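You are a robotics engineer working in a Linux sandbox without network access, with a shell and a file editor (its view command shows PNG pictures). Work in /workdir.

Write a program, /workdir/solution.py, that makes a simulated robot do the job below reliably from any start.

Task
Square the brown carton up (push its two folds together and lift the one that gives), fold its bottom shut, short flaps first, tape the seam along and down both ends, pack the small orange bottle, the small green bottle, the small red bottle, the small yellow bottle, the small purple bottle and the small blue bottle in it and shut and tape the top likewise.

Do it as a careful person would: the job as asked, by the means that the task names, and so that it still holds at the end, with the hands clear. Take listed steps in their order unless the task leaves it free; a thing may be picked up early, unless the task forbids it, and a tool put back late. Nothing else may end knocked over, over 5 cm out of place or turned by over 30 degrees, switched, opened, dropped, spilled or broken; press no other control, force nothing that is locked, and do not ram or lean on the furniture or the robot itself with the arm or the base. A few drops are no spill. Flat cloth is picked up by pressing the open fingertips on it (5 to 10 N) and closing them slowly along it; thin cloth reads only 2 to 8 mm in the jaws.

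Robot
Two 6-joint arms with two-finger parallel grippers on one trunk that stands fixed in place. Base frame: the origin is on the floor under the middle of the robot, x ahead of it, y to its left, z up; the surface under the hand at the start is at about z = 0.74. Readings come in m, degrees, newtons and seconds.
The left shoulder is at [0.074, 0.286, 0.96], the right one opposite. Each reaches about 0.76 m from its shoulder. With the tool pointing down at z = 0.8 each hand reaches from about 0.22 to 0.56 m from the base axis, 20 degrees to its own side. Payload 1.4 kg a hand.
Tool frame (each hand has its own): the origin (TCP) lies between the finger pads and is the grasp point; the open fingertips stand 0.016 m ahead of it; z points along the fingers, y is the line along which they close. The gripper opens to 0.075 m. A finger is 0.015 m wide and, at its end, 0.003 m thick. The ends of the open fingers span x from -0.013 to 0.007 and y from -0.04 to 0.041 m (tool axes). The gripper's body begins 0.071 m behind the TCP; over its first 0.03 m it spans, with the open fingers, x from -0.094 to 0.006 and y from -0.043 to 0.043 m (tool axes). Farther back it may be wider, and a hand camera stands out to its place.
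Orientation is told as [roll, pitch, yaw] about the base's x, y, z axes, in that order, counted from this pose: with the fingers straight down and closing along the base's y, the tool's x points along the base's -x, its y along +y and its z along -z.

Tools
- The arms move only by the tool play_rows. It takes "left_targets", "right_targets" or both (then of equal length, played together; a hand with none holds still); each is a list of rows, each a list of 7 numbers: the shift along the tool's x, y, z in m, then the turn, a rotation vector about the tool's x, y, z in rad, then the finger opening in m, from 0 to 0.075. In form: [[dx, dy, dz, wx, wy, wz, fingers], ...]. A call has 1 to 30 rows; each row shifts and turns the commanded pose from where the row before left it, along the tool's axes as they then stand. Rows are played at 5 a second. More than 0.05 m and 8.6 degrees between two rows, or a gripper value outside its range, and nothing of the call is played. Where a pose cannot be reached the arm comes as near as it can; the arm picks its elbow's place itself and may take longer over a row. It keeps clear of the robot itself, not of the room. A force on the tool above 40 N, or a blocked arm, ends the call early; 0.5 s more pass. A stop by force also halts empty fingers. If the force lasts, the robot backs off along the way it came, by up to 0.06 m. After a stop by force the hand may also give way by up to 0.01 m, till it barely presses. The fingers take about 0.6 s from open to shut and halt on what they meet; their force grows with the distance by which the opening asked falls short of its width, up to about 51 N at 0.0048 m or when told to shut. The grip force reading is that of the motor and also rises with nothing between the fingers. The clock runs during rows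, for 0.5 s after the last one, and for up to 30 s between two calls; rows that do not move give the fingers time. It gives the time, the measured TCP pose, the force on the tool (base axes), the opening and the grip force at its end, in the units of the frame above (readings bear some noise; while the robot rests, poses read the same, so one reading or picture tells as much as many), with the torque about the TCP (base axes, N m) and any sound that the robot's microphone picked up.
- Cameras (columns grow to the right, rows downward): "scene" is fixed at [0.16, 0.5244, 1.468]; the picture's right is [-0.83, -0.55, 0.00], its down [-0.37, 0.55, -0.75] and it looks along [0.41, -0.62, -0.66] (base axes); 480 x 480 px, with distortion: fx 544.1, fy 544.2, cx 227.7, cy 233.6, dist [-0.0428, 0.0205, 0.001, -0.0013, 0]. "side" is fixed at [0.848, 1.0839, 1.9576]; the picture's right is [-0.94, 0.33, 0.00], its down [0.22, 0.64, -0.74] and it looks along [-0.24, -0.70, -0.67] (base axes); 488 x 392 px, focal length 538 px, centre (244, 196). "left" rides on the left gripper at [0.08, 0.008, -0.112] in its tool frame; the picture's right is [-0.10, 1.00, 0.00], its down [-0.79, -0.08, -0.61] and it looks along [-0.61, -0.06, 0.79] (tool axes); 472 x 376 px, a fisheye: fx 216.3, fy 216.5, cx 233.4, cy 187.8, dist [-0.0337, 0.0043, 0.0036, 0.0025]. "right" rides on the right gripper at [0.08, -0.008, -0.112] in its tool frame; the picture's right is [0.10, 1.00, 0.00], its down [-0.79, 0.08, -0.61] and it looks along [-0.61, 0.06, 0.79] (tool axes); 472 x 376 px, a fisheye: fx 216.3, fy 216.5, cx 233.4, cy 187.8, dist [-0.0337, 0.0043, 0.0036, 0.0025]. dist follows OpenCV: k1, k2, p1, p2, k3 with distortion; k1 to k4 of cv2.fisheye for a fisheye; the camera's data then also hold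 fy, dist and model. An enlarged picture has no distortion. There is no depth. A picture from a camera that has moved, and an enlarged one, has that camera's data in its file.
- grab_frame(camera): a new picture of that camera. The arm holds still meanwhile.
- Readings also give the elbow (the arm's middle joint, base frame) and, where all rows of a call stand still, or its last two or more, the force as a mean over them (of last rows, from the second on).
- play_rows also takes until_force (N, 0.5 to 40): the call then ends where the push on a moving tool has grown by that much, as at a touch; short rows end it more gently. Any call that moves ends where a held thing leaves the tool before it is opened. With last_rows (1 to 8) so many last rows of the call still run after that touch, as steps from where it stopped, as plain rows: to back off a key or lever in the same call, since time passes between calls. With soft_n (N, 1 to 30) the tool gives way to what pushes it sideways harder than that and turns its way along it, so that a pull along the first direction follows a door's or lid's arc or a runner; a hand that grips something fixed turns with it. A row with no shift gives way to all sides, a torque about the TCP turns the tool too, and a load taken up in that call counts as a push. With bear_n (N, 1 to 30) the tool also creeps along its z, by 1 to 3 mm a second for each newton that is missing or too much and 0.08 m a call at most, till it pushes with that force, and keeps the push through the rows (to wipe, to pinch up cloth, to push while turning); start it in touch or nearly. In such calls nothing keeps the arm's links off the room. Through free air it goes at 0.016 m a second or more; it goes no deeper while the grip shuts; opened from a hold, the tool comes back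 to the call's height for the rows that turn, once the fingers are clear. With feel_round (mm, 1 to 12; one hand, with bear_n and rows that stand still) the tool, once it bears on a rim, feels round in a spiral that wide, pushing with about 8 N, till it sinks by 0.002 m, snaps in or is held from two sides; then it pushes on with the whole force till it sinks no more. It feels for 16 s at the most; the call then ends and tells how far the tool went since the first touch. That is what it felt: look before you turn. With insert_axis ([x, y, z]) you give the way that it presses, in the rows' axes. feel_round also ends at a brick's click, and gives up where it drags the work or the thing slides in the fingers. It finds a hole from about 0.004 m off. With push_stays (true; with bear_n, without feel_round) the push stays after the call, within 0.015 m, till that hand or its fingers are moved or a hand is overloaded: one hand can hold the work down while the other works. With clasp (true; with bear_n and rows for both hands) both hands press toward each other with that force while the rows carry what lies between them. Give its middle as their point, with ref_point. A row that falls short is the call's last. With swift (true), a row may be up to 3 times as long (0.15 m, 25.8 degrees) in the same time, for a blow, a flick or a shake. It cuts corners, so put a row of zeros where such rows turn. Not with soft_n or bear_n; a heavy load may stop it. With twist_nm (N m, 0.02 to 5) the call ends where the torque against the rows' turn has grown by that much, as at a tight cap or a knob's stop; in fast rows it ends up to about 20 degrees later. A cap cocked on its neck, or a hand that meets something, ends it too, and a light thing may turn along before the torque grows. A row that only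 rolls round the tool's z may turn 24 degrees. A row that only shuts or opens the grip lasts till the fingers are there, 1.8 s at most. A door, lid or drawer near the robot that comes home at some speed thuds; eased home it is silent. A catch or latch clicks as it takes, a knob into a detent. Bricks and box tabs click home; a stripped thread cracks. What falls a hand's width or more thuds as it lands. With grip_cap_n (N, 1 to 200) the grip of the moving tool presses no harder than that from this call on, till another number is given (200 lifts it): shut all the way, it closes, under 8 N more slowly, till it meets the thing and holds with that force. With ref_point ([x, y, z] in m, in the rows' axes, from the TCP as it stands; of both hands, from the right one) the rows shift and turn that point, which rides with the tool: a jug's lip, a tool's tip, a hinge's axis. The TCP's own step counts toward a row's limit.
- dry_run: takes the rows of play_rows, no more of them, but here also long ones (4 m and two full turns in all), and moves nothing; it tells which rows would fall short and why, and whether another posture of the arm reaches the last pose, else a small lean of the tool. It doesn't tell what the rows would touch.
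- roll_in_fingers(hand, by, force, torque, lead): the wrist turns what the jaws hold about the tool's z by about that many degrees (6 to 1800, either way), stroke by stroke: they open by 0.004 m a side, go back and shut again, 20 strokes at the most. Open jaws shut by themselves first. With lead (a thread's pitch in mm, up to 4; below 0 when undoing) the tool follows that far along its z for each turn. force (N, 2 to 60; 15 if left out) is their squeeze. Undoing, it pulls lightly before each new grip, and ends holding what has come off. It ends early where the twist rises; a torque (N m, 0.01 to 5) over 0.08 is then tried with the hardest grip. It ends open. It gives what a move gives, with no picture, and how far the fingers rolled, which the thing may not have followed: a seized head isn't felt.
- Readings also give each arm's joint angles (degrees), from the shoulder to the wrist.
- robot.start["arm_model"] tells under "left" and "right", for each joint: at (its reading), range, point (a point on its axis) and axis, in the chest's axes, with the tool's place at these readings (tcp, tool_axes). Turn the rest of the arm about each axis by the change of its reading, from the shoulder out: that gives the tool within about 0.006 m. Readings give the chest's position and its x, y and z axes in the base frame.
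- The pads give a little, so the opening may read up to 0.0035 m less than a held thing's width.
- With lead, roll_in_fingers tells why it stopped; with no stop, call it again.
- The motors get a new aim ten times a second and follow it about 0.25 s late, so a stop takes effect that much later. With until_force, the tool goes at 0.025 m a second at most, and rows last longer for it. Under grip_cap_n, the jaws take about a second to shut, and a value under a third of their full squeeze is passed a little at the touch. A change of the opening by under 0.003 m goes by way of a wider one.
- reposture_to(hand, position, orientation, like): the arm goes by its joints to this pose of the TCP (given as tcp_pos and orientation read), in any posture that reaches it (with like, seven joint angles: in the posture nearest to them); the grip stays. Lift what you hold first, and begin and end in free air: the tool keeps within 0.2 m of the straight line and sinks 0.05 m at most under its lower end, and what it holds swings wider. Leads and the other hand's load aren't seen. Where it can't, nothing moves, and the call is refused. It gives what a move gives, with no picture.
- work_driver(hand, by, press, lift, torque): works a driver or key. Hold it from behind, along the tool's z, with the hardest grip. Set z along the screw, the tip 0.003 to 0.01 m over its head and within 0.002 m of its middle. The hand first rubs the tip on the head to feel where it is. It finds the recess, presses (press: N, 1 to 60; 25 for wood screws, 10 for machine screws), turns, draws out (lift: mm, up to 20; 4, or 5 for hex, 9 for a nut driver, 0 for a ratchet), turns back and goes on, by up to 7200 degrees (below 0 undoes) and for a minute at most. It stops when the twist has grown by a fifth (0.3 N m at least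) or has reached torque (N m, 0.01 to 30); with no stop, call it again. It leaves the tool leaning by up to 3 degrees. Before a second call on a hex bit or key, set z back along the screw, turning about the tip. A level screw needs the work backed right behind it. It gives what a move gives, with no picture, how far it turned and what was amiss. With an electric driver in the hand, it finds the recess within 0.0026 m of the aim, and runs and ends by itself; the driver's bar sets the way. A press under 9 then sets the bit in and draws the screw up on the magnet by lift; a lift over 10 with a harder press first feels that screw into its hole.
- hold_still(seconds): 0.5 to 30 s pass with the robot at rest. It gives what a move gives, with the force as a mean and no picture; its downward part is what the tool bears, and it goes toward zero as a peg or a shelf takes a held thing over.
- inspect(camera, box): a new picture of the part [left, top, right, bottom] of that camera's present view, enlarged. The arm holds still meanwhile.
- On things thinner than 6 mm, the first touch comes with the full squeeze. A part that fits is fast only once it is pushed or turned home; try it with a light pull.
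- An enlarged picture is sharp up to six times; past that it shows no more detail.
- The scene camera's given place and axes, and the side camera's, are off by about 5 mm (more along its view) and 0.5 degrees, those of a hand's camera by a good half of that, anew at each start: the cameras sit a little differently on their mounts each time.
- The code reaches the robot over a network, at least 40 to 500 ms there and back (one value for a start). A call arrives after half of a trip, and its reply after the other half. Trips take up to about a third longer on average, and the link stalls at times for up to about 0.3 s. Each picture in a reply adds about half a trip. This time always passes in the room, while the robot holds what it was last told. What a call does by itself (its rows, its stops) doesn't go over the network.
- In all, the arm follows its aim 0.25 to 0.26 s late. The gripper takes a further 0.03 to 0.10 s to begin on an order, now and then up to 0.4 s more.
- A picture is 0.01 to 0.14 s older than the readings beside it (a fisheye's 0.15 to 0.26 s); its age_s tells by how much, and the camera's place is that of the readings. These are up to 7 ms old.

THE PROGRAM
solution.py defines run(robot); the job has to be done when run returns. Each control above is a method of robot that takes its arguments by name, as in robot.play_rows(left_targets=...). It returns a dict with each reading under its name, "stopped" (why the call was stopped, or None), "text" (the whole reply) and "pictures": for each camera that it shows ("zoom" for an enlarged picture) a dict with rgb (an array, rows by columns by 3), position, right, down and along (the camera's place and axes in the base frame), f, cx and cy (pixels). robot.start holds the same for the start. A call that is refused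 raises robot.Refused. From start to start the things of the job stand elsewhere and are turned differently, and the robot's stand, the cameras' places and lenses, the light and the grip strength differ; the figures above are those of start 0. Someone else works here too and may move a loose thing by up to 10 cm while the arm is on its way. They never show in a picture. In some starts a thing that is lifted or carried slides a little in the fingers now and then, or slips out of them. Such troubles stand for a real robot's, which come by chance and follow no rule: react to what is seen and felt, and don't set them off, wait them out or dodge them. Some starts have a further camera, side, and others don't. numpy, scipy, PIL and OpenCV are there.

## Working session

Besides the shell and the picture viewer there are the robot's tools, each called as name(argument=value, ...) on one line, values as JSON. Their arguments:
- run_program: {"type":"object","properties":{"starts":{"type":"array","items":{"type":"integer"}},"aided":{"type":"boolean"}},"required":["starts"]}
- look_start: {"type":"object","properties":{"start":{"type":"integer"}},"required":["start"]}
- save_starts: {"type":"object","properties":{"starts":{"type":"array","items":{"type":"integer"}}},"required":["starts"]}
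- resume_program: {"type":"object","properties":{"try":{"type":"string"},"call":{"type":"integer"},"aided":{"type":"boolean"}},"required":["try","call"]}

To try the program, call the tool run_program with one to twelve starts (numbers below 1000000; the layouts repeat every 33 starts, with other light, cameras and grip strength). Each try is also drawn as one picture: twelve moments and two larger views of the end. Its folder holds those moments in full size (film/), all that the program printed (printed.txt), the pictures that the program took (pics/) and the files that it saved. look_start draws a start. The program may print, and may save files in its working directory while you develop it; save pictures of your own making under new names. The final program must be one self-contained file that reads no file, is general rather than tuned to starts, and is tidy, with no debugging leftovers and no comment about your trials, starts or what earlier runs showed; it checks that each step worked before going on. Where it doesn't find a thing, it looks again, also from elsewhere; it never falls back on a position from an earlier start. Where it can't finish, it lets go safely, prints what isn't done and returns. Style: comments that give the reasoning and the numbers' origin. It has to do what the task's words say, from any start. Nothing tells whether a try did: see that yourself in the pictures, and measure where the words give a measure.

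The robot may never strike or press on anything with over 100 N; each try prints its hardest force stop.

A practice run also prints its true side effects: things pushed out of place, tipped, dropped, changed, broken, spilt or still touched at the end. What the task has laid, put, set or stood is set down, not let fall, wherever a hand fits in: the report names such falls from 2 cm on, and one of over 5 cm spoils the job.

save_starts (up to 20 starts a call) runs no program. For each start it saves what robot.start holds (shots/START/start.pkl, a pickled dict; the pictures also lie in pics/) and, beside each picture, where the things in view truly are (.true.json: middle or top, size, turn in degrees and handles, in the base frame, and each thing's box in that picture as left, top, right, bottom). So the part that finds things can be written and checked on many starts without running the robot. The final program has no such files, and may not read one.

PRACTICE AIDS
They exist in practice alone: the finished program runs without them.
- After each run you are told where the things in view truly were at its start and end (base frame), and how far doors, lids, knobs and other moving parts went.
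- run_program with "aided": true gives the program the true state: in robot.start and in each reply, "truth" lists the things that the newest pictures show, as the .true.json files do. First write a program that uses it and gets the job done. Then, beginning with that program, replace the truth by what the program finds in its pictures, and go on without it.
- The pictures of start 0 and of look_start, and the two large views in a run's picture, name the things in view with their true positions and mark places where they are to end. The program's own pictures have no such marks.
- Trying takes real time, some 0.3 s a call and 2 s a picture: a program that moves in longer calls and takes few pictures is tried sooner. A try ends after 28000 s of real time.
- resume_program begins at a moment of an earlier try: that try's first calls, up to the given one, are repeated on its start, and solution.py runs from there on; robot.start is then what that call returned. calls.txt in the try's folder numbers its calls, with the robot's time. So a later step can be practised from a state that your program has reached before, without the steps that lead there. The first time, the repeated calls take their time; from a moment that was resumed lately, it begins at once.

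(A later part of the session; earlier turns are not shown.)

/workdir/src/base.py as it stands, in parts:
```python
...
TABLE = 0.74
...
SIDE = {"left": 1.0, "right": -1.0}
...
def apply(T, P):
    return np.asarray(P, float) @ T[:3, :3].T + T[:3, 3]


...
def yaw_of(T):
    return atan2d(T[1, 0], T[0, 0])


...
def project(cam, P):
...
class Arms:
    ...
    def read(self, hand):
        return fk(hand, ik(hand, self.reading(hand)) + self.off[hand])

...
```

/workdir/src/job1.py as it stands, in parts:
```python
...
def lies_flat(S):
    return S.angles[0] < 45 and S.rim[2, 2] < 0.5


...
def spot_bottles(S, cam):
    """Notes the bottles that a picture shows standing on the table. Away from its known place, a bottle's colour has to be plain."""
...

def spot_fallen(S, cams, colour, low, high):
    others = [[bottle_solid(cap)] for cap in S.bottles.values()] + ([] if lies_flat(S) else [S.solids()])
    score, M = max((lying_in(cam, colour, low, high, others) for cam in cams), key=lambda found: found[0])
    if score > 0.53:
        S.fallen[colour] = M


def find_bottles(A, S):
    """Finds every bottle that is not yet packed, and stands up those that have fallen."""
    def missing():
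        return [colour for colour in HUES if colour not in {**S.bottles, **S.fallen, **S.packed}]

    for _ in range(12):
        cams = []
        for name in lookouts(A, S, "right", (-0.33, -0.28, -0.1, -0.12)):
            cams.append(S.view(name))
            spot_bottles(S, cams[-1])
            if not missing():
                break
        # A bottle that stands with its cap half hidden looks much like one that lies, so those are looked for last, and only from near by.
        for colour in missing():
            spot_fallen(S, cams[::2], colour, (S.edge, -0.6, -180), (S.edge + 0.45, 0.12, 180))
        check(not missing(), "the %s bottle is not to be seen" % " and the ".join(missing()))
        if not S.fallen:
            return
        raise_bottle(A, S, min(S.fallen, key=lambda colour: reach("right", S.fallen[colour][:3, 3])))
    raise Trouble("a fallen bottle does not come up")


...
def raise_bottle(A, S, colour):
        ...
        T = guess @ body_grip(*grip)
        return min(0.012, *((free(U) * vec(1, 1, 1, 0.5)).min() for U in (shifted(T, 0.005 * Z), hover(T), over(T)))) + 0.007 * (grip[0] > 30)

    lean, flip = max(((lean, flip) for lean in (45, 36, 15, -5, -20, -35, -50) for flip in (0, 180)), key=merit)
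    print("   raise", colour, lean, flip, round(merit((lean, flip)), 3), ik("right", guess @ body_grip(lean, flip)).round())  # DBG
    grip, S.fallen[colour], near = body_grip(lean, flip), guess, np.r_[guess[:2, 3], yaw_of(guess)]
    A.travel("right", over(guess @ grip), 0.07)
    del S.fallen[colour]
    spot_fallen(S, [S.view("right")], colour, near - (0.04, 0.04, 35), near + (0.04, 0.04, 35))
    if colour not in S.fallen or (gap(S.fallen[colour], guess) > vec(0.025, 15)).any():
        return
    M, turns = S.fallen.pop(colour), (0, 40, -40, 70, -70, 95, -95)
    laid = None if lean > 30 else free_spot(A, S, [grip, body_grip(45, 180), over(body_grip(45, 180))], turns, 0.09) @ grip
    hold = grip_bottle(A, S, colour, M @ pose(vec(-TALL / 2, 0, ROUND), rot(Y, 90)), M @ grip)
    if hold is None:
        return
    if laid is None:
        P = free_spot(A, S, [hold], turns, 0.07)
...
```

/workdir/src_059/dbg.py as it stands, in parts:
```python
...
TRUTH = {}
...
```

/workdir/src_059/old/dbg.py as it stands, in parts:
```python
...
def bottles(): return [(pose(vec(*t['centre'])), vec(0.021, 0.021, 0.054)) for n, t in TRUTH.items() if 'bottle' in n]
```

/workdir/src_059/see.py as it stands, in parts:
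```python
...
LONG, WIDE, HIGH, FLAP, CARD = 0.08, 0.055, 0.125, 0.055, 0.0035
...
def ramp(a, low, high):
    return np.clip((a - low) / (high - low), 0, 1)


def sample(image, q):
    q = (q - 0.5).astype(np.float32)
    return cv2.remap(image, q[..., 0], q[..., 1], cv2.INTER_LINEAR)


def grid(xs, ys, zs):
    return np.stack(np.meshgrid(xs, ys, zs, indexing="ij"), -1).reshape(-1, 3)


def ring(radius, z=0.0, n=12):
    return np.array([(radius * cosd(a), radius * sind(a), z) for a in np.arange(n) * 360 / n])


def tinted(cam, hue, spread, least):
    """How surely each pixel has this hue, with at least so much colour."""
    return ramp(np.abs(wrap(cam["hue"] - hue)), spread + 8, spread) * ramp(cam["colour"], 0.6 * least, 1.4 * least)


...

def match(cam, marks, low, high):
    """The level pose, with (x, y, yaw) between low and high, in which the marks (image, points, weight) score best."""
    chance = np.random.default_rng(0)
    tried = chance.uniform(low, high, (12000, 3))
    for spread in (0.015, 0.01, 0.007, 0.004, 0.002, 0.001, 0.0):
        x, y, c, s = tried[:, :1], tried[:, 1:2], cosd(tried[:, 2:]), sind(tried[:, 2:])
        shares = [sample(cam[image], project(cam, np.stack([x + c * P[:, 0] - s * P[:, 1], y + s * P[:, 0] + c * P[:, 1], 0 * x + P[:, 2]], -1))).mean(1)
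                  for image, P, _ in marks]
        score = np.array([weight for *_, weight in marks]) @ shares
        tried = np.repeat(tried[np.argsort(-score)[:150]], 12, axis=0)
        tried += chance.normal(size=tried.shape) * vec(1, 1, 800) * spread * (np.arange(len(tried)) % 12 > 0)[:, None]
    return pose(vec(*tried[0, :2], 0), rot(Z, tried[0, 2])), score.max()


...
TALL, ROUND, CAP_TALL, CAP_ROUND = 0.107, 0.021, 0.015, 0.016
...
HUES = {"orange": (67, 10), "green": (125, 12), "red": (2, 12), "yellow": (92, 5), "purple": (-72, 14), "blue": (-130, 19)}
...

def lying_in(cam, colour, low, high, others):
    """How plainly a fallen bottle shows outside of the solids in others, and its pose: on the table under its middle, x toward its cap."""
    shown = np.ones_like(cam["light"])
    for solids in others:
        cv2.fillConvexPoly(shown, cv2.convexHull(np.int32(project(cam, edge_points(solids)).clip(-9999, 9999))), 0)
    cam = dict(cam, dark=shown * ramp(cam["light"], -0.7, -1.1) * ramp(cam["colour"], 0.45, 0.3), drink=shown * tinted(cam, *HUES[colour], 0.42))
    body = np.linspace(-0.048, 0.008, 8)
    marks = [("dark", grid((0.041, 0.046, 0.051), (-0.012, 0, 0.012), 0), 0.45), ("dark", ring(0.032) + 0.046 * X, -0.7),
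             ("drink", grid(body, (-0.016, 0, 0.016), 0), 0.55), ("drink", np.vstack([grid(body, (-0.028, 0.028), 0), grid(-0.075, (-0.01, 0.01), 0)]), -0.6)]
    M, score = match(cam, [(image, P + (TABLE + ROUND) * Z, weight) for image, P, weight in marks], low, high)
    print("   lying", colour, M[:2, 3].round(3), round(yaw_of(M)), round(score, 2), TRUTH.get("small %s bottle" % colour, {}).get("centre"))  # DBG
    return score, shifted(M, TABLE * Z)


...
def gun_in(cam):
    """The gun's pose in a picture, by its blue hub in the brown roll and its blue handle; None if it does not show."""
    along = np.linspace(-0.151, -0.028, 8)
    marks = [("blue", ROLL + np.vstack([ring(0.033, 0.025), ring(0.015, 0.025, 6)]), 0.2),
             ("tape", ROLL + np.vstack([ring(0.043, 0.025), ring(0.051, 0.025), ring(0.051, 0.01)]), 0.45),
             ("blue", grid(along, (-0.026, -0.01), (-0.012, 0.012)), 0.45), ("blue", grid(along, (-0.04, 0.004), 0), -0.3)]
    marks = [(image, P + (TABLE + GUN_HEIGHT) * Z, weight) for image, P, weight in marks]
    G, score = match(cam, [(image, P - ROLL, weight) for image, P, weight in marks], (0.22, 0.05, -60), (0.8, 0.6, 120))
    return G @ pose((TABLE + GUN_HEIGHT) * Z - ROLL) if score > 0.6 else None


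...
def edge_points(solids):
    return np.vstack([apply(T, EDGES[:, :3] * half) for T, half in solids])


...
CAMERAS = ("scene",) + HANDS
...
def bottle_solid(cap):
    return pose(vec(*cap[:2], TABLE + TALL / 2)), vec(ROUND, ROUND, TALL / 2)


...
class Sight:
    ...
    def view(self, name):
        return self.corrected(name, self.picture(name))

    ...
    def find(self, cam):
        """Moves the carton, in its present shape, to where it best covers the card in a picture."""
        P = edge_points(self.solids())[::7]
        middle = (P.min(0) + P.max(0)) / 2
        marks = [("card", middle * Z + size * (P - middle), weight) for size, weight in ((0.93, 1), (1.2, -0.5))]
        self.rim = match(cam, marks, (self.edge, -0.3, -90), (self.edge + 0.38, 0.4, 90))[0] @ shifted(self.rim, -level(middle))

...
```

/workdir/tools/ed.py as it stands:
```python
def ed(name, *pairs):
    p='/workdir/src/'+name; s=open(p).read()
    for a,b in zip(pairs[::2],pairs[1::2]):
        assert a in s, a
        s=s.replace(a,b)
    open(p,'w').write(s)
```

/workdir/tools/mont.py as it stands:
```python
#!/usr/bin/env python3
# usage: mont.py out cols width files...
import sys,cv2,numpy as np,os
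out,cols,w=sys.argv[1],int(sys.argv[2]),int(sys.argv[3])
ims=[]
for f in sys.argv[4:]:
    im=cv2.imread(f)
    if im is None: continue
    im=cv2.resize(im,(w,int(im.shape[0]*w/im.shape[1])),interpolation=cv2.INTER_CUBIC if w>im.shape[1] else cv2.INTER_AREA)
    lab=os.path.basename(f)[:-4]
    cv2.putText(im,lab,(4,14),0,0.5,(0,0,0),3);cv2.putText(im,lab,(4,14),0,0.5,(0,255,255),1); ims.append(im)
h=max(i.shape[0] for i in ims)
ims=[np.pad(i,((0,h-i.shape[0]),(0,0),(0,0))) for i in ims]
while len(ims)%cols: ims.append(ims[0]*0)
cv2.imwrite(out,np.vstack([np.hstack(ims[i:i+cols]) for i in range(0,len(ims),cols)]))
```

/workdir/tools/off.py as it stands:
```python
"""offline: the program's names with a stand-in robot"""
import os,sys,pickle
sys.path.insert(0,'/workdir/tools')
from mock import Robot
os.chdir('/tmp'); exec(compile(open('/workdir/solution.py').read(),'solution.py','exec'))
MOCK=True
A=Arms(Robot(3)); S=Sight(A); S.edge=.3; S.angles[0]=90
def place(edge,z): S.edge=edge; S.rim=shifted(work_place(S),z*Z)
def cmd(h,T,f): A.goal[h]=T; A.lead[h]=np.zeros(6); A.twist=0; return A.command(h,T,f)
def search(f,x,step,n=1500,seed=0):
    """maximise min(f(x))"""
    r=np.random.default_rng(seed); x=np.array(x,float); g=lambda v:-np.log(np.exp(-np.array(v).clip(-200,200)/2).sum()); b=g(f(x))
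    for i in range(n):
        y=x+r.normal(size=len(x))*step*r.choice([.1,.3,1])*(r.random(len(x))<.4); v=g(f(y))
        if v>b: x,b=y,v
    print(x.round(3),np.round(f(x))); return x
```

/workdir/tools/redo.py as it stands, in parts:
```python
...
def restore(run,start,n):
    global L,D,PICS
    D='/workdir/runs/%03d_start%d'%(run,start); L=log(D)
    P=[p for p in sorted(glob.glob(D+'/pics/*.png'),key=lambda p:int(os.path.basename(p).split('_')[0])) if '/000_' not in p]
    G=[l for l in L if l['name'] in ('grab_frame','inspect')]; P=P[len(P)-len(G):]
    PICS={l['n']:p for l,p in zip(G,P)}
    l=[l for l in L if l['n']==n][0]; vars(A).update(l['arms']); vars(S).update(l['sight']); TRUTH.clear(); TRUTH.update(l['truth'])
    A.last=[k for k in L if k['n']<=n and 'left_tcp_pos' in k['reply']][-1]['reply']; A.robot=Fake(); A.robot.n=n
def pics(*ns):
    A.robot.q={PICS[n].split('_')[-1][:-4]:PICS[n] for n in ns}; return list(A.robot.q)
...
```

View /workdir/v/a.png

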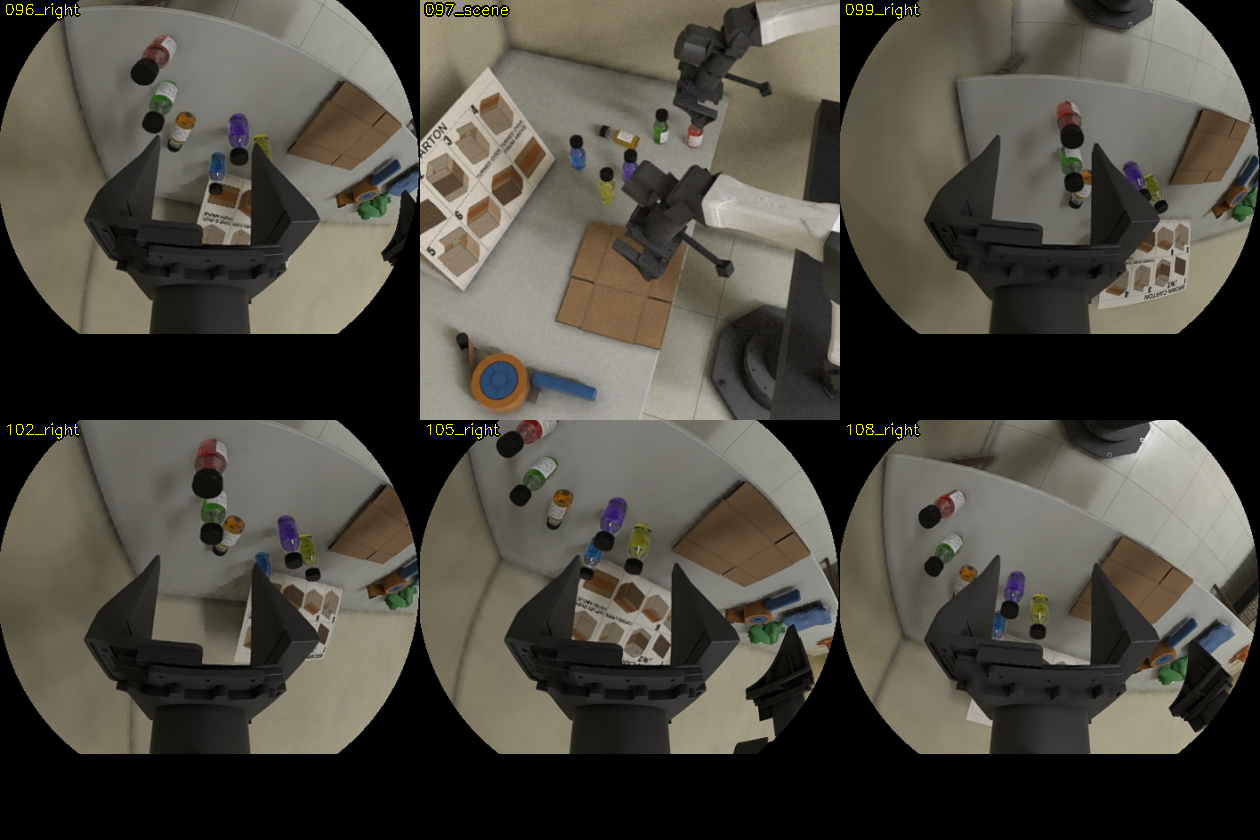

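```bash
cd /workdir/tools; python3 - <<'E'
from ed import ed
ed('see.py', '''def match(cam, marks, low, high):
    """The level pose, with (x, y, yaw) between low and high, in which the marks (image, points, weight) score best."""''',
'''def match(cams, marks, low, high):
    """The level pose, with (x, y, yaw) between low and high, in which the marks (image, points, weight) score best in the pictures."""''',
'''        shares = [sample(cam[image], project(cam, np.stack([x + c * P[:, 0] - s * P[:, 1], y + s * P[:, 0] + c * P[:, 1], 0 * x + P[:, 2]], -1))).mean(1)
                  for image, P, _ in marks]
        score = np.array([weight for *_, weight in marks]) @ shares
''', '''        moved = [np.stack([x + c * P[:, 0] - s * P[:, 1], y + s * P[:, 0] + c * P[:, 1], 0 * x + P[:, 2]], -1) for _, P, _ in marks]
        score = np.mean([sum(weight * sample(cam[image], project(cam, P)).mean(1) for (image, _, weight), P in zip(marks, moved)).clip(0) for cam in cams], axis=0)
''', '''def lying_in(cam, colour, low, high, others):
    """How plainly a fallen bottle shows outside of the solids in others, and its pose: on the table under its middle, x toward its cap."""
    shown = np.ones_like(cam["light"])
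    for solids in others:
        cv2.fillConvexPoly(shown, cv2.convexHull(np.int32(project(cam, edge_points(solids)).clip(-9999, 9999))), 0)
    cam = dict(cam, dark=shown * ramp(cam["light"], -0.7, -1.1) * ramp(cam["colour"], 0.45, 0.3), drink=shown * tinted(cam, *HUES[colour], 0.42))
    body = np.linspace(-0.048, 0.008, 8)
    marks = [("dark", grid((0.041, 0.046, 0.051), (-0.012, 0, 0.012), 0), 0.45), ("dark", ring(0.032) + 0.046 * X, -0.7),
             ("drink", grid(body, (-0.016, 0, 0.016), 0), 0.55), ("drink", np.vstack([grid(body, (-0.028, 0.028), 0), grid(-0.075, (-0.01, 0.01), 0)]), -0.6)]
    M, score = match(cam, [(image, P + (TABLE + ROUND) * Z, weight) for image, P, weight in marks], low, high)
''', '''def lying_in(cams, colour, low, high, others):
    """How plainly a fallen bottle shows outside of the solids in others, and its pose: on the table under its middle, x toward its cap."""
    def parts(cam):
        shown = np.ones_like(cam["light"])
        for solids in others:
            cv2.fillConvexPoly(shown, cv2.convexHull(np.int32(project(cam, edge_points(solids)).clip(-9999, 9999))), 0)
        label = 0.8 * ramp(cam["light"], 0.15, 0.3) * ramp(cam["colour"], 0.25, 0.15)
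        return dict(cam, cap=shown * ramp(cam["light"], -0.7, -1.1) * ramp(cam["colour"], 0.45, 0.3), body=shown * (tinted(cam, *HUES[colour], 0.42) + label))

    along = np.linspace(-0.048, 0.008, 8)
    marks = [("cap", grid((0.041, 0.046, 0.051), (-0.012, 0, 0.012), 0), 0.45), ("cap", ring(0.032) + 0.046 * X, -0.7),
             ("body", grid(along, (-0.016, 0, 0.016), 0), 0.55), ("body", np.vstack([grid(along, (-0.028, 0.028), 0), grid(-0.075, (-0.01, 0.01), 0)]), -0.6)]
    M, score = match([parts(cam) for cam in cams], [(image, P + (TABLE + ROUND) * Z, weight) for image, P, weight in marks], low, high)
''', 'G, score = match(cam, [', 'G, score = match([cam], [', 'self.rim = match(cam, marks,', 'self.rim = match([cam], marks,')
ed('job1.py', '''def spot_fallen(S, cams, colour, low, high):
    others = [[bottle_solid(cap)] for cap in S.bottles.values()] + ([] if lies_flat(S) else [S.solids()])
    score, M = max((lying_in(cam, colour, low, high, others) for cam in cams), key=lambda found: found[0])
    if score > 0.53:
''', '''def spot_fallen(S, cams, colour, low, high):
    others = [[bottle_solid(cap)] for cap in S.bottles.values()] + ([] if lies_flat(S) else [S.solids()])
    score, M = lying_in(cams, colour, low, high, others)
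    # In plain view a bottle scores over 0.6; of several views, it may be hidden in most.
    if score > (0.53 if len(cams) == 1 else 0.2):
''', '''        # A bottle that stands with its cap half hidden looks much like one that lies, so those are looked for last, and only from near by.
''', '''        # A bottle that stands with its cap half hidden looks much like one that lies, so those are looked for last.
''', 'spot_fallen(S, cams[::2], colour,', 'spot_fallen(S, cams[::2] + cams[1::6], colour,')
E
./dev; cat > /tmp/t4.py <<'E'
exec(open('/workdir/tools/redo.py').read())
import re,sys
print=lambda *a,**k: None
for d in sys.argv[1:]:
    run,st=map(int,re.findall(r'\d+',d.split('/')[-1])); lines=open(d+'/out.txt').read().split('\n'); done=set()
    for i,l in enumerate(lines):
        if l.startswith('   lying') and lines[i-1].startswith('  spot') and 'scene' in lines[i-1]:
            n=int(re.search(r'#(\d+)',lines[i-1]).group(1)); colour=l.split()[1]
            restore(run,st,n); S.casts={c:[] for c in CAMERAS}
            ns=[k for k in sorted(PICS) if k<=n][-10:]
            if not all(PICS[k].endswith(('right.png','scene.png')[j%2]) for j,k in enumerate(ns)): continue
            cams=[]
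            for k in ns: restore(run,st,k); S.casts={c:[] for c in CAMERAS}; cams.append(S.view(pics(k)[0]))
            others = [[bottle_solid(cap)] for cap in S.bottles.values()] + ([] if lies_flat(S) else [S.solids()])
            sc,M=lying_in(cams[::2]+cams[1::6],colour,(S.edge,-0.6,-180),(S.edge+0.45,0.12,180),others); t=TRUTH['small %s bottle'%colour]
            near=np.r_[M[:2,3],yaw_of(M)]
            builtins.print(run,st,n,colour,round(sc,2),M[:2,3].round(3),round(yaw_of(M)),t['centre'],[round(float(lying_in([c],colour,near-(.04,.04,35),near+(.04,.04,35),others)[0]),2) for c in cams[::2]+cams[1::6]])
        if l.startswith('   lying') and lines[i-1].startswith('   raise'):
            builtins.print('    verify old',l[:60])
E
python3 /tmp/t4.py ../runs/059_start7 ../runs/059_start8 ../runs/058_start25 ../runs/058_start31 ../runs/058_start6 ../runs/059_start25
```

```text
Traceback (most recent call last):
  File "/tmp/t4.py", line 5, in <module>
    run,st=map(int,re.findall(r'\d+',d.split('/')[-1])); lines=open(d+'/out.txt').read().split('\n'); done=set()
                                                               ~~~~^^^^^^^^^^^^^^
FileNotFoundError: [Errno 2] No such file or directory: '../runs/059_start7/out.txt'
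```

```bash
cd /workdir/tools; R=/workdir/runs; python3 /tmp/t4.py $R/059_start7 $R/059_start8 $R/058_start25 $R/058_start31 $R/058_start6 $R/059_start25
```

```text
59 7 91 orange 0.42 [ 0.653 -0.233] -6 [0.65, -0.226, 0.761] [0.54, 0.45, 0.46, 0.52, 0.29, 0.83, 0.74]
59 7 120 orange 0.43 [ 0.652 -0.233] -6 [0.65, -0.226, 0.761] [0.55, 0.45, 0.48, 0.53, 0.32, 0.83, 0.74]
59 7 149 orange 0.42 [ 0.652 -0.233] -6 [0.65, -0.226, 0.761] [0.55, 0.45, 0.48, 0.53, 0.32, 0.83, 0.73]
59 8 546 yellow 0.47 [ 0.366 -0.378] -133 [0.356, -0.374, 0.761] [0.61, 0.86, 0.59, 0.34, 0.58, 0.8, 0.78]
    verify old    lying yellow [ 0.366 -0.376] -132 0.76 [0.356, -0.374, 0.
    verify old    lying yellow [ 0.441 -0.324] 94 0.86 [0.432, -0.321, 0.76
58 31 748 yellow 0.32 [ 0.629 -0.071] 13 [0.624, -0.076, 0.761] [0.53, 0.33, 0.51, 0.64, 0.64, 0.2, 0.19]
    verify old    lying yellow [ 0.632 -0.072] 13 0.62 [0.624, -0.076, 0.76
    verify old    lying yellow [ 0.475 -0.253] 105 0.79 [0.483, -0.252, 0.7
58 6 638 yellow 0.41 [ 0.567 -0.292] -71 [0.548, -0.303, 0.761] [0.58, 0.48, 0.36, 0.92, 0.93, 0.24, 0.23]
    verify old    lying yellow [ 0.567 -0.298] -70 0.88 [0.548, -0.303, 0.7
    verify old    lying yellow [ 0.396 -0.252] 105 0.96 [0.383, -0.261, 0.7
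```

```bash
cd /workdir/tools; python3 - <<'E'
from ed import ed
ed('job1.py', '''    spot_fallen(S, [S.view("right")], colour, near - (0.04, 0.04, 35), near + (0.04, 0.04, 35))
''', '''    cam = S.view("right")
    if colour not in spot_bottles(S, cam):
        spot_fallen(S, [cam], colour, near - (0.04, 0.04, 35), near + (0.04, 0.04, 35))
''')
E
cd ..; tools/o 59 15 '== 5shut' 150 | grep 'taped\|heard \|Trouble\|slid\|tilt' ; tools/o 59 25 '== 5shut' 150 | grep 'taped\|heard \|Trouble\|slid\|tilt'
```

```text
 tilt 0
 slid [ 5. -1.5 3. ] [ . 1. -1.5]
 heard rSrrrrrrrrrrrrrrS
 taped .34 [2.4 2.4 2.4 2.4 2.4 2.4 2.4 2.4]
 taped .45 [1. .9 1. 1. 1. 1.2 1.8 1.9 1.9]
 taped .33 [2.3 2.3 2.2 2. 1.2 1.3 1.9 2.1 2. ]
 taped .44 [1. 1. .9 .9 1. 1. ]
 taped .33 [2.4 2.3 2.3 2.3 2.3 2.3]
Trouble: the strip of tape is broken or too short.
 taped .34 [2.4 2.4 2.4 2.4 2.4 2.5 2.4 2.5]
 taped .34 [2.4 2.4 2.4 2.4 2.4 2.5 2.4 2.5]
 taped .43 [1. 1. 1. 1. 1. 1.2 1.8 1.9 2. ]
 taped .33 [2.5 2.5 2.5 2. 1.1 1.4 2.1 2.1 2.1]
 taped .44 [.9 .9 1. 1. 1. 1. ]
 taped .33 [2.5 2.5 2.5 2.5 2.5 2.6]
 tilt 0
 slid [-3. -1. 1.5] [-.5 .5 -1.5]
 heard rrrrrrrrrrrrS
 taped .34 [2.4 2.5 2.4 2.4 2.4 2.5 2.5 2.5]
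 taped .44 [.9 1. .9 .9 1. 1.1 1.7 2. 1.9]
 taped .34 [2.3 2.2 2.2 1.9 1.1 1.3 2. 2.1 2.1]
 taped .42 [1. 1. 1.1 1. 1. 1. ]
 taped .34 [2.2 2.2 2.2 2.2 2.1 2.2]
Trouble: the strip of tape is broken or too short.
 taped .34 [2.5 2.5 2.4 2.4 2.4 2.5 2.4 2.5]
 taped .34 [2.4 2.5 2.4 2.4 2.4 2.5 2.5 2.5]
 taped .44 [1. 1. 1. .9 1.1 1.4 1.9 1.9 2. ]
 taped .33 [2.4 2.4 2.3 1.9 1.1 1.4 2.1 2.1 2.1]
 taped .44 [1. .9 .9 .9 1. 1. ]
 taped .33 [2.6 2.5 2.4 2.4 2.5 2.4]
 tilt 0
 slid [-1. -2. 4.5] [ . 1. -1.]
 heard rrrrrrrrrrS
 taped .34 [2.4 2.4 2.4 2.4 2.4 2.4 2.5 2.5]
 taped .45 [1. 1. .9 .9 1. 1.1 1.7 1.8 1.9]
 taped .33 [2.4 2.3 2.3 2. 1.1 1.3 2. 2. 2.1]
 taped .44 [.9 1. 1. .9 1. 1. ]
 taped .34 [2.4 2.4 2.3 2.4 2.3 2.4]
Trouble: the strip of tape is broken or too short.
 taped .34 [2.4 2.4 2.4 2.4 2.4 2.5 2.5 2.5]
 taped .34 [2.4 2.4 2.4 2.4 2.4 2.5 2.4 2.5]
 taped .43 [1. 1. 1. 1.1 1. 1.2 1.9 1.9 1.9]
 taped .33 [2.5 2.5 2.5 2. 1.1 1.4 2.1 2.2 2.2]
 taped .44 [.9 1. 1. .9 1. 1. ]
 taped .33 [2.5 2.5 2.5 2.5 2.5 2.5]
 tilt 0
 slid [ 2. -3. 6.] [ . 2. -3.5]
 heard rrrrS
 taped .34 [2.4 2.4 2.4 2.4 2.4 2.4 2.4 2.4]
 taped .44 [1. 1. 1. 1. 1. 1.1 1.7 1.9 1.9]
 taped .33 [2.2 2.3 2.3 2. 1.1 1.3 2. 2.1 2.1]
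 taped .43 [.9 1. 1. .9 1. 1. ]
 taped .34 [2.2 2.2 2.2 2.2 2.2 2.2]
Trouble: the strip of tape is broken or too short.
 tilt 2
 slid [-.5 -1.5 2. ] [ .5 1.5 -4.5]
 heard SrrrrrrrrrrrrSrSrS
 taped .32 [2.7 2.7 2.8 2.8 2.7 2.7 2.7 2.6]
 taped .45 [1.4 1.6 1.6 1.6 1.3 1.3 1.4 1.5 1.5]
 taped .33 [2.8 2.7 2.8 2.1 1. 1.6 2.6 2.7 2.8]
 taped .45 [1. 1. 1. 1. 1. 1.4]
 taped .33 [2.7 2.7 2.7 2.7 2.7 2.8]
Trouble: the strip of tape is broken or too short.
 taped .32 [2.7 2.7 2.7 2.7 2.7 2.7 2.7 2.7]
 taped .32 [2.7 2.8 2.7 2.7 2.6 2.6 2.6 2.6]
 taped .45 [1.7 1.9 1.8 1.4 1.2 1.4 1.6 1.7 1.6]
 taped .33 [2.9 2.7 2.7 1.6 1.1 2.1 2.8 2.7 2.8]
 taped .45 [1. 1. 1. 1. 1.1 1.7]
 taped .33 [2.7 2.7 2.8 2.7 2.7 2.8]
 tilt 4
 slid [ . -.5 2.5] [ 1. 1.5 -1.5]
 heard rSrrrrrrrrrrrrrrrSrS
 taped .33 [2.6 2.6 2.8 2.6 2.6 2.7 2.6 2.6]
 taped .45 [1.5 1.5 1.5 1.4 1.2 1.2 1.4 1.5 1.5]
 taped .34 [2.3 2.5 2.4 1.9 1.1 1.4 2.3 2.3 2.3]
 taped .45 [1.6 1.6 1.5 1.5 1.5 1.5]
 taped .33 [2.4 2.4 2.5 2.4 2.4 2.3]
```

```bash
cd /workdir; tools/o 59 15 '== 5shut' 190 | sed -n '/slid/,+14p' | head -32;  echo; tools/o 59 25 '== 5shut' 190 | sed -n '/slid/,+14p' | head -16; cat tools/nw | head -40
```

```text
 slid [ 5. -1.5 3. ] [ . 1. -1.5]
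 twist 766 18
roll [-91. 3. -59.] #766 | l e(3 5 1; 0 0 1) F(-5.5 -3.3 -4.6) w21.8 | C [.393 .075 .804] y25 t90 bT88 W88 fT90 lT90 rT90 | G [.233 -.053 .907] y31 t88
 twist 767 18
roll [-94. -6. -29.] #768 | l e(4 -4 6; -2 0 1) F(-5.7 -3.3 -6.6) w21.8 | C [.393 .075 .804] y25 t90 bT88 W88 fT90 lT90 rT90 | G [.238 -.058 .937] y27 t89
 > heard: rip snap rip
 twist 769 18
roll [-95. -2. -6.] #770 | l e(1 -2 2; -2 0 1) F(-4.9 -3.7 -5.5) w21.8 | C [.393 .075 .804] y25 t90 bT88 W88 fT90 lT90 rT90 | G [.236 -.055 .96] y27 t90
 > heard: rip rip
roll [-71. 2. 26.] #772 | l e(21 12 9; -1 -4 3) F(.5 -.3 -5.9) w21.8 | C [.393 .075 .804] y25 t90 bT88 W88 fT90 lT90 rT90 | G [.268 -.038 1.001] y28 t90
 parted 775 [6. .] [-2. 2.]
roll [-62. . 24.] #775 | l e(10 5 3; -1 -2 1) F(-1.2 1.2 -4.5) w21.8 | C [.393 .075 .804] y25 t90 bT88 W88 fT90 lT90 rT90 | G [.289 -.027 1.011] y29 t89
roll [-63. 2. 19.] #777 | l e(6 5 3; 0 -2 1) F(-1.8 1.3 4.8) w21.8 | C [.393 .075 .804] y25 t90 bT90 W88 fT90 lT90 rT90 | G [.29 -.027 1.008] y30 t89
 > heard: rip
roll [-45. 2. 15.] #779 | l e(3 4 0; 0 -1 1) F(-1.5 -.8 3.1) w21.8 | C [.393 .075 .804] y25 t90 bT90 W88 fT90 lT90 rT90 | G [.307 -.022 1.009] y34 t88
 slid [-3. -1. 1.5] [-.5 .5 -1.5]
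 twist 890 20
roll [-90. 1. -57.] #890 | l e(5 3 3; 0 -1 1) F(-5.8 -2.9 -3.5) w21.8 | C [.393 .075 .804] y25 t90 bT90 W88 fT90 lT90 rT90 | G [.231 -.057 .915] y30 t87
 > heard: rip
 twist 891 20
roll [-93. -6. -29.] #892 | l e(5 -5 6; -1 -1 1) F(-6.3 -1.9 -6.1) w21.8 | C [.393 .075 .804] y25 t90 bT90 W88 fT90 lT90 rT90 | G [.234 -.059 .944] y27 t89
 > heard: rip
 twist 893 20
roll [-95. -3. -6.] #894 | l e(2 -3 2; -2 -1 0) F(-5.9 -3.0 -6.2) w21.8 | C [.393 .075 .804] y25 t90 bT90 W88 fT90 lT90 rT90 | G [.232 -.056 .966] y26 t89
 > heard: rip
roll [-71. 3. 27.] #896 | l e(20 13 10; 0 -4 3) F(-.7 -.5 -4.6) w21.8 | C [.393 .075 .804] y25 t90 bT90 W88 fT90 lT90 rT90 | G [.265 -.038 1.008] y29 t89
 > heard: rip
roll [-65. 6. 15.] #898 | l e(5 9 -7; 0 -1 1) F(-1.2 .3 -4.5) w21.8 | C [.393 .075 .804] y25 t90 bT90 W88 fT90 lT90 rT90 | G [.286 -.027 1.008] y37 t87
roll [-65. 8. 11.] #900 | l e(1 9 -4; 1 -1 0) F(-1.2 -1.3 4.1) w21.8 | C [.393 .075 .804] y25 t90 bT90 W88 fT90 lT90 rT90 | G [.286 -.025 1.008] y37 t87
roll [-45. 1. 15.] #902 | l e(4 3 -1; 1 -1 1) F(-2.6 1.0 3.8) w21.8 | C [.393 .075 .804] y25 t90 bT90 W88 fT90 lT90 rT90 | G [.307 -.023 1.008] y36 t87
 slid [-1. -2. 4.5] [ . 1. -1.]
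 twist 1014 20

 slid [-.5 -1.5 2. ] [ .5 1.5 -4.5]
 twist 844 19
roll [-87. 5. -58.] #844 | l e(6 7 2; 1 -1 1) F(-6.2 -.9 -3.4) w21.8 | C [.448 .035 .804] y20 t90 bT90 W88 fT90 lT90 rT90 | G [.276 -.077 .91] y23 t89
 > heard: rip
 twist 845 19
roll [-90. -3. -33.] #846 | l e(6 -1 2; 0 -1 1) F(-4.9 -1.8 -6.2) w21.8 | C [.448 .035 .804] y20 t90 bT90 W88 fT90 lT90 rT90 | G [.279 -.082 .934] y21 t89
 > heard: snap rip
 twist 847 19
roll [-95. -2. -10.] #848 | l e(1 -1 -2; 0 -1 1) F(-5.7 -3.2 -6.7) w21.8 | C [.448 .036 .804] y20 t90 bT90 W88 fT90 lT90 rT90 | G [.28 -.08 .957] y21 t89
 > heard: rip
 twist 849 17
roll [-65. . 36.] #850 | l e(29 11 18; -1 -5 3) F(-.1 -.3 -6.0) w21.8 | C [.448 .036 .804] y20 t90 bT90 W88 fT90 lT90 rT90 | G [.319 -.065 1.012] y21 t91
 > heard: rip
roll [-62. 3. 22.] #852 | l e(9 7 0; 0 -2 2) F(-.8 2.1 -4.6) w21.8 | C [.448 .036 .804] y20 t90 bT90 W88 fT90 lT90 rT90 | G [.338 -.057 1.012] y30 t88
roll [-63. 3. 15.] #854 | l e(6 6 0; 1 -1 1) F(.0 1.0 4.7) w21.8 | C [.448 .036 .804] y20 t90 bT90 W88 fT90 lT90 rT90 | G [.34 -.057 1.009] y29 t88
 slid [ . -.5 2.5] [ 1. 1.5 -1.5]
#!/bin/bash
# nw run starts... : the near wall part of every tape stroke
r=$(printf %03d $1); shift
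for s in "$@"; do awk -v s=$s '/tilt/{if(l)print l; l=s" T"$2; n=0} /parted/&&n<3&&l{l=l" P"$3$4} /^roll/{n++; if(n<=3){match($0,/\[[^]]*\]/); a=substr($0,RSTART,RLENGTH); gsub(/\./,"",a); l=l" "a; if(n==1){match($0,/;[^)]*\)/); l=l substr($0,RSTART,RLENGTH)}}} /heard:/&&n<=3&&n>0{h=$0; sub(/.*heard: /,"",h); gsub(/rip ?/,"r",h); gsub(/snap ?/,"S",h); l=l h} END{print l}' /workdir/runs/${r}_start$s/out.txt | tr -s ' ' | grep '\['; done
```

```bash
cd /workdir; grep -n ' lr q' runs/059_start15/out.txt | tail -7 | cut -c1-140;  grep -n ' lr q' runs/059_start25/out.txt | tail -3 | cut -c1-140; cat > tools/ends <<'E'
#!/usr/bin/env python3
# ends run:start:index ... : rectified end walls from is_taped's pictures
import sys,re
exec(open('/workdir/tools/redo.py').read())
ims=[]
for a in sys.argv[1:]:
    run,st,k=map(int,a.split(':')); txt=open('/workdir/runs/%03d_start%d/out.txt'%(run,st)).read()
    n=int(re.findall(r'look#(\d+) lr q[^\n]*\n +taped',txt)[k]); restore(run,st,n+1); row=[]
    for m in (n-1,n):
        restore(run,st,n+1); A.last=[k for k in L if k['n']<=n and 'left_tcp_pos' in k['reply']][-1]['reply']; h=pics(m)[0]; cam=S.view(h)
        P=grid(-SIDE[h]*(LONG+CARD),np.linspace(-.065,.065,195),np.linspace(.01,-.135,218)).reshape(195,218,3).transpose(1,0,2)
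        im=sample(cam['rgb'],project(cam,apply(S.rim,P)))[:,:,::-1].copy(); im=cv2.convertScaleAbs(im,alpha=1.7); cv2.putText(im,a+h[0],(2,12),0,.4,(0,255,255)); row.append(im)
    ims.append(np.vstack(row))
cv2.imwrite('/workdir/v/a.png',np.hstack(ims))
E
chmod +x tools/ends; tools/ends 59:15:1 59:15:-1 59:25:1 59:25:-1 59:19:-1 59:14:-1 59:16:-1
```

```text
380:  look#827 lr q0.83 K(0.418 0.024 0.869; -155) 92 90 90 89 89 90 90 90 90 err(-1 -1 2; -0) [-0.  -0.9 -0.3  0.2 -0.  -1.5] [-2.6  1.1 -1
398:  look#857 lr q0.84 K(0.418 0.024 0.869; -155) 92 83 96 84 83 90 90 90 90 err(-0 -1 2; -0) [ 0.1 -0.7 -0.7  0.5  0.1 -1.6] [-2.5  1.  -1
449:  look#949 lr q0.79 K(0.419 0.025 0.869; -155) 92 90 90 87 84 90 90 90 90 err(-0 -0 2; -0) [-0.  -0.7 -0.9  0.7  0.4 -1.6] [-2.6  0.9 -1
467:  look#979 lr q0.84 K(0.418 0.023 0.869; -155) 92 82 93 84 83 90 90 90 90 err(-0 -2 2; -0) [ 0.2 -0.4 -1.4  1.2  0.2 -1.9] [-2.6  0.9 -1
515:  look#1072 lr q0.83 K(0.418 0.025 0.869; -155) 92 90 90 86 84 90 90 90 90 err(-0 -1 2; -1) [ 0.1 -0.4 -1.5  1.3  0.3 -1.5] [-2.5  0.9 -
534:  look#1103 lr q0.84 K(0.418 0.023 0.869; -155) 91 82 94 84 83 90 90 90 90 err(0 -2 2; -1) [ 0.3 -0.  -2.   1.9  0.3 -2. ] [-2.5  0.7 -1
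579:  look#1190 lr q0.82 K(0.419 0.025 0.869; -155) 92 90 90 87 84 90 90 90 90 err(0 -0 2; -1) [ 0.1 -0.  -2.2  1.8  0.4 -1.9] [-2.6  0.8 -1
428:  look#907 lr q0.85 K(0.470 -0.010 0.869; -158) 92 90 90 90 90 90 90 90 90 err(-3 6 2; 2) [-0.9 -0.1 -0.6  2.1  0.8 -2.9] [ 0.5 -0.6 -0.
446:  look#937 lr q0.79 K(0.472 -0.012 0.869; -158) 91 81 91 82 82 90 90 90 90 err(1 4 2; 2) [-0.9 -0.  -1.   1.4  0.6 -2.8] [ 0.3 -1.  -0.5
502:  look#1020 lr q0.9 K(0.473 -0.010 0.869; -158) 93 90 90 86 85 90 90 90 90 err(0 6 2; 2) [-1.2  0.1 -1.1  2.3  0.6 -2.9] [ 0.2 -0.7 -0.5
```

View /workdir/v/a.png

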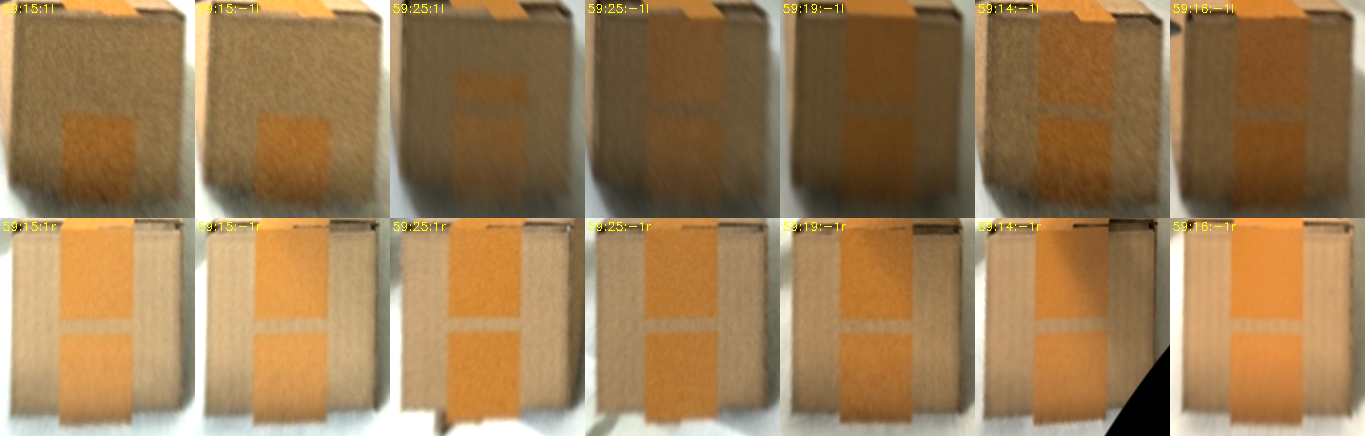

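```bash
cd /workdir; cat > tools/strokes <<'E'
#!/usr/bin/env python3
import sys,re,glob
N=int(sys.argv[2]) if len(sys.argv)>2 else 7
for d in sorted(glob.glob('/workdir/runs/%s'%sys.argv[1])):
    t=open(d+'/out.txt').read()
    for part in t.split('   tilt ')[1:]:
        s=d.split('/')[-1].replace('_start','/')[1:]+' T'+part[0]; n=0
        for l in part.split('\n'):
            if l.startswith('roll'):
                n+=1
                if n<=N: v=[int(float(x)) for x in re.search(r'\[(.*?)\]',l).group(1).split()]; s+=' %d,%d,%d'%tuple(v)
            elif 'heard:' in l and 0<n<=N: s+=l.split('heard:')[1].replace(' rip','r').replace(' snap','S')
            elif l.startswith('   taped') and len(l.split('[')[1].split())in(6,7) and len(re.findall(r'\d\.',l.split('[')[1]))==6: s+=' | '+l.split('[')[1][:3]; break
        print(s)
E
chmod +x tools/strokes; tools/strokes '059_start15' 18 | cut -c1-330; tools/strokes '05[89]*' 7
```

```text
59/15 T5 -88,4,-57 -91,0,-33r -94,-1,-7r -71,1,26r -62,0,21 -61,-1,17r -48,0,15r -7,0,15r,r,r 27,-2,16r,r,r 51,-4,16r 63,-3,14r 100,7,-19r 92,1,-14 90,0,-18r 94,2,-48 96,1,-66 113,-3,-87 136,-3,-89 | 1.7
59/15 T0 -91,3,-59 -94,-6,-29r,S,r -95,-2,-6r,r -71,2,26 -62,0,24 -63,2,19r -45,2,15r -9,0,16r,r,r 25,0,16r,r,r 46,-1,16r 62,0,14r 83,0,16r 108,4,-20 97,3,-11 90,2,-18 95,2,-49 96,2,-66 113,-4,-87 | 1. 
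59/15 T0 -90,1,-57r -93,-6,-29r -95,-3,-6r -71,3,27r -65,6,15 -65,8,11 -45,1,15r -6,0,17r,r,r 25,-1,17r 51,-2,18r,r 63,-2,17r 94,9,-24 90,4,-10 89,4,-18 94,3,-48 95,1,-67 114,-5,-86S 136,-5,-90 | 1. 
59/15 T0 -89,3,-56 -92,-6,-27r -95,-3,-7r -69,3,26r -62,6,16 -64,8,12 -44,1,15r -4,0,16r,r 23,-1,17r,r 50,-2,17r,r 60,-2,17 97,7,-19 92,4,-8 89,4,-18 94,3,-47 96,2,-68 115,-6,-88S 139,-6,-89 | 0.9
59/15 T0 -90,4,-60 -94,-5,-30r -95,-2,-7r -72,1,27r -65,2,19 -65,3,16 -46,1,15 -8,-1,17 23,0,17 49,-3,17 63,-2,16S 100,6,-19 95,0,-10 90,0,-18 95,1,-47 96,1,-65 111,0,-88 136,-1,-89 | 0.9
58/11 T7 -89,4,-59 -92,-1,-31r -94,-1,-5r -69,4,25r -60,1,21 -61,-1,16r -46,0,15r | 1.7
58/11 T0 -90,0,-54r -93,-4,-31r -95,-2,-5r -69,3,29r -62,6,18 -65,6,13r -43,3,15r | 1.7
58/13 T6 -89,2,-56 -92,-2,-32r -95,-2,-6r -70,3,26r -61,0,20 -64,2,16r -45,1,15r | 1.6
58/13 T0 -89,3,-58r -92,-5,-31S,r -95,-3,-6r,r -70,-2,31 -63,-1,20 -65,-1,16r -46,0,15r | 1.7
58/14 T6 -93,1,-56r -94,-1,-30r -95,-1,-6r -71,2,27r -63,0,21 -65,2,16r -45,2,14r | 1.7
58/14 T0
58/14 T0
58/14 T0 -92,1,-57r -94,-6,-28r -95,-2,-6r -70,0,29r -64,2,18 -67,4,14r -45,1,15r | 1.6
58/18 T7 -90,-1,-54r -93,-1,-33r -95,-1,-7r -71,3,25r -63,1,19 -63,-1,14r -47,2,15r | 1.7
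58/18 T0 -91,4,-64r -94,-2,-32S,r -95,-1,-8r -74,-1,29r -67,3,17 -66,1,12r -47,-3,15r | 1.6
58/24 T2 -89,2,-57r -92,-1,-31r -95,-2,-5r -70,2,29r -61,2,19 -64,3,15r -43,2,15r | 1.8
58/24 T0 -90,2,-59r -94,-3,-30S,r -95,0,-7r -71,1,28 -63,2,19 -65,3,15r -47,0,15r | 1.8
58/25 T8
58/25 T8
58/25 T8 -89,4,-59r -91,-5,-28r -95,-3,-6r -67,-1,33 -61,0,21 -64,2,14r -42,2,15r | 1.5
58/25 T6 -91,27,-90 -92,-24,-3r,S,r -54,-1,26 -65,-11,28 -59,-12,19 -62,-7,14S,r -45,3,15r | 1.5
58/25 T8
58/25 T7 -89,39,-104 -89,-30,-3r,S,r -54,-2,27 -65,-13,30 -57,-16,25 -60,-11,21S,r -46,1,15r | 1.4
58/25 T8 -88,45,-111 -88,-31,-1r -53,-4,29 -66,-13,29S -56,-16,24 -60,-12,20 -47,2,15r | 1.5
58/25 T8 -90,49,-117 -89,-32,-4r,S,r -51,-3,32 -64,-12,28S,r -53,-15,24 -57,-10,21 -45,1,15r | 1.2
58/27 T1 -89,5,-60 -92,-4,-30r -95,-2,-7r -72,0,28 -64,-1,20 -65,-2,15r -47,0,15r | 1.9
58/27 T0 -90,2,-57r,S,r -93,-8,-24S,r -95,-4,-5r -69,1,30r -61,1,20 -65,2,16r -45,5,15r | 1.7
58/30 T7 -89,4,-61 -92,-6,-26r -95,-3,-4r -69,0,29r -61,-3,25 -63,-2,20r -45,2,15r | 1.5
58/30 T0 -89,1,-57r -92,-5,-30r -95,-3,-7r -70,0,34 -65,3,20 -68,6,14r -44,1,15r | 1.6
58/31 T0
58/31 T0 -88,6,-60r -91,-1,-33r -94,-2,-9r -71,0,30r -65,1,18 -67,2,10r -43,-2,14r | 1.7
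58/31 T0
58/31 T0 -88,3,-57r -91,-4,-28r -95,-2,-7r -67,-1,35r -61,1,19 -67,6,11r -43,1,15r | 1.6
58/4 T0 -93,0,-57r -95,-2,-32r -95,0,-6r -71,3,27 -63,4,18 -62,5,15r -46,2,15r | 1.6
58/4 T0 -96,3,-63r -94,-3,-30S,r -95,-1,-4r -78,4,24r -70,3,16 -68,5,12r -47,-1,15r | 1.9
58/6 T8 -88,4,-58r -91,-2,-29r -94,-3,-7r -71,1,27 -63,0,19 -66,2,14r -46,0,15r | 1.7
58/6 T0 -92,7,-66r -93,-1,-31S,r -95,-3,-8r -76,-1,28r -66,-2,24 -67,-6,20r -49,1,15r | 1.6
59/14 T5 -88,4,-59r -91,-2,-30r -94,-3,-8r -73,0,28 -65,1,20 -68,2,14r -44,-1,15r | 1.7
59/14 T0 -90,4,-61r -93,-7,-25S,r -95,-4,-4r -71,2,30r -62,3,22 -65,5,17r -46,3,15r | 1.6
59/15 T5 -88,4,-57 -91,0,-33r -94,-1,-7r -71,1,26r -62,0,21 -61,-1,17r -48,0,15r | 1.7
59/15 T0 -91,3,-59 -94,-6,-29r,S,r -95,-2,-6r,r -71,2,26 -62,0,24 -63,2,19r -45,2,15r | 1. 
59/15 T0 -90,1,-57r -93,-6,-29r -95,-3,-6r -71,3,27r -65,6,15 -65,8,11 -45,1,15r | 1. 
59/15 T0 -89,3,-56 -92,-6,-27r -95,-3,-7r -69,3,26r -62,6,16 -64,8,12 -44,1,15r | 0.9
59/15 T0 -90,4,-60 -94,-5,-30r -95,-2,-7r -72,1,27r -65,2,19 -65,3,16 -46,1,15 | 0.9
59/16 T4 -89,2,-57 -93,-3,-29r -95,-2,-8r -69,2,26r -60,-1,25 -60,-1,21r -45,2,15r | 1.6
59/16 T0 -88,7,-65 -92,7,-41 -95,0,-11r -83,-1,23r -74,-4,22 -70,-13,17r -49,-3,15r | 1.5
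59/19 T2 -89,2,-55 -91,0,-31r -94,-1,-7r -70,2,29r -62,2,21 -65,3,16r -44,3,15r | 1.6
59/19 T0 -89,2,-56r,S,r -93,-5,-28S,r -95,-2,-4r -73,1,29r -65,2,20 -69,4,16r -46,3,15r | 1.7
59/21 T5 -87,4,-56 -91,-2,-34r -94,-3,-8r -69,2,28r -62,1,21 -60,0,17r -46,0,15r | 1.5
59/25 T8 -85,6,-60 -88,-4,-28r -92,-2,-5r -68,0,32r -61,-2,25 -63,0,20r -45,2,15r | 1.4
59/25 T2 -87,5,-58r -90,-3,-33S,r -95,-2,-10r -65,0,36r -62,3,22 -63,3,15r -44,1,15r | 1. 
59/25 T4 -87,5,-60 -90,-1,-31r,S,r -94,-4,-6r -67,-1,38r -60,-1,29 -60,-2,24r -45,3,18r | 1.6
59/8 T8 -88,3,-59r -91,-1,-31r -95,-1,-4r -68,3,23r -59,-2,19 -59,-1,17r -46,0,15r | 1.6
59/8 T0
59/8 T3 -92,2,-59r -94,1,-34S,r -94,-3,-4r -72,1,27 -64,1,20 -64,1,16r -47,2,15r | 1.6
```

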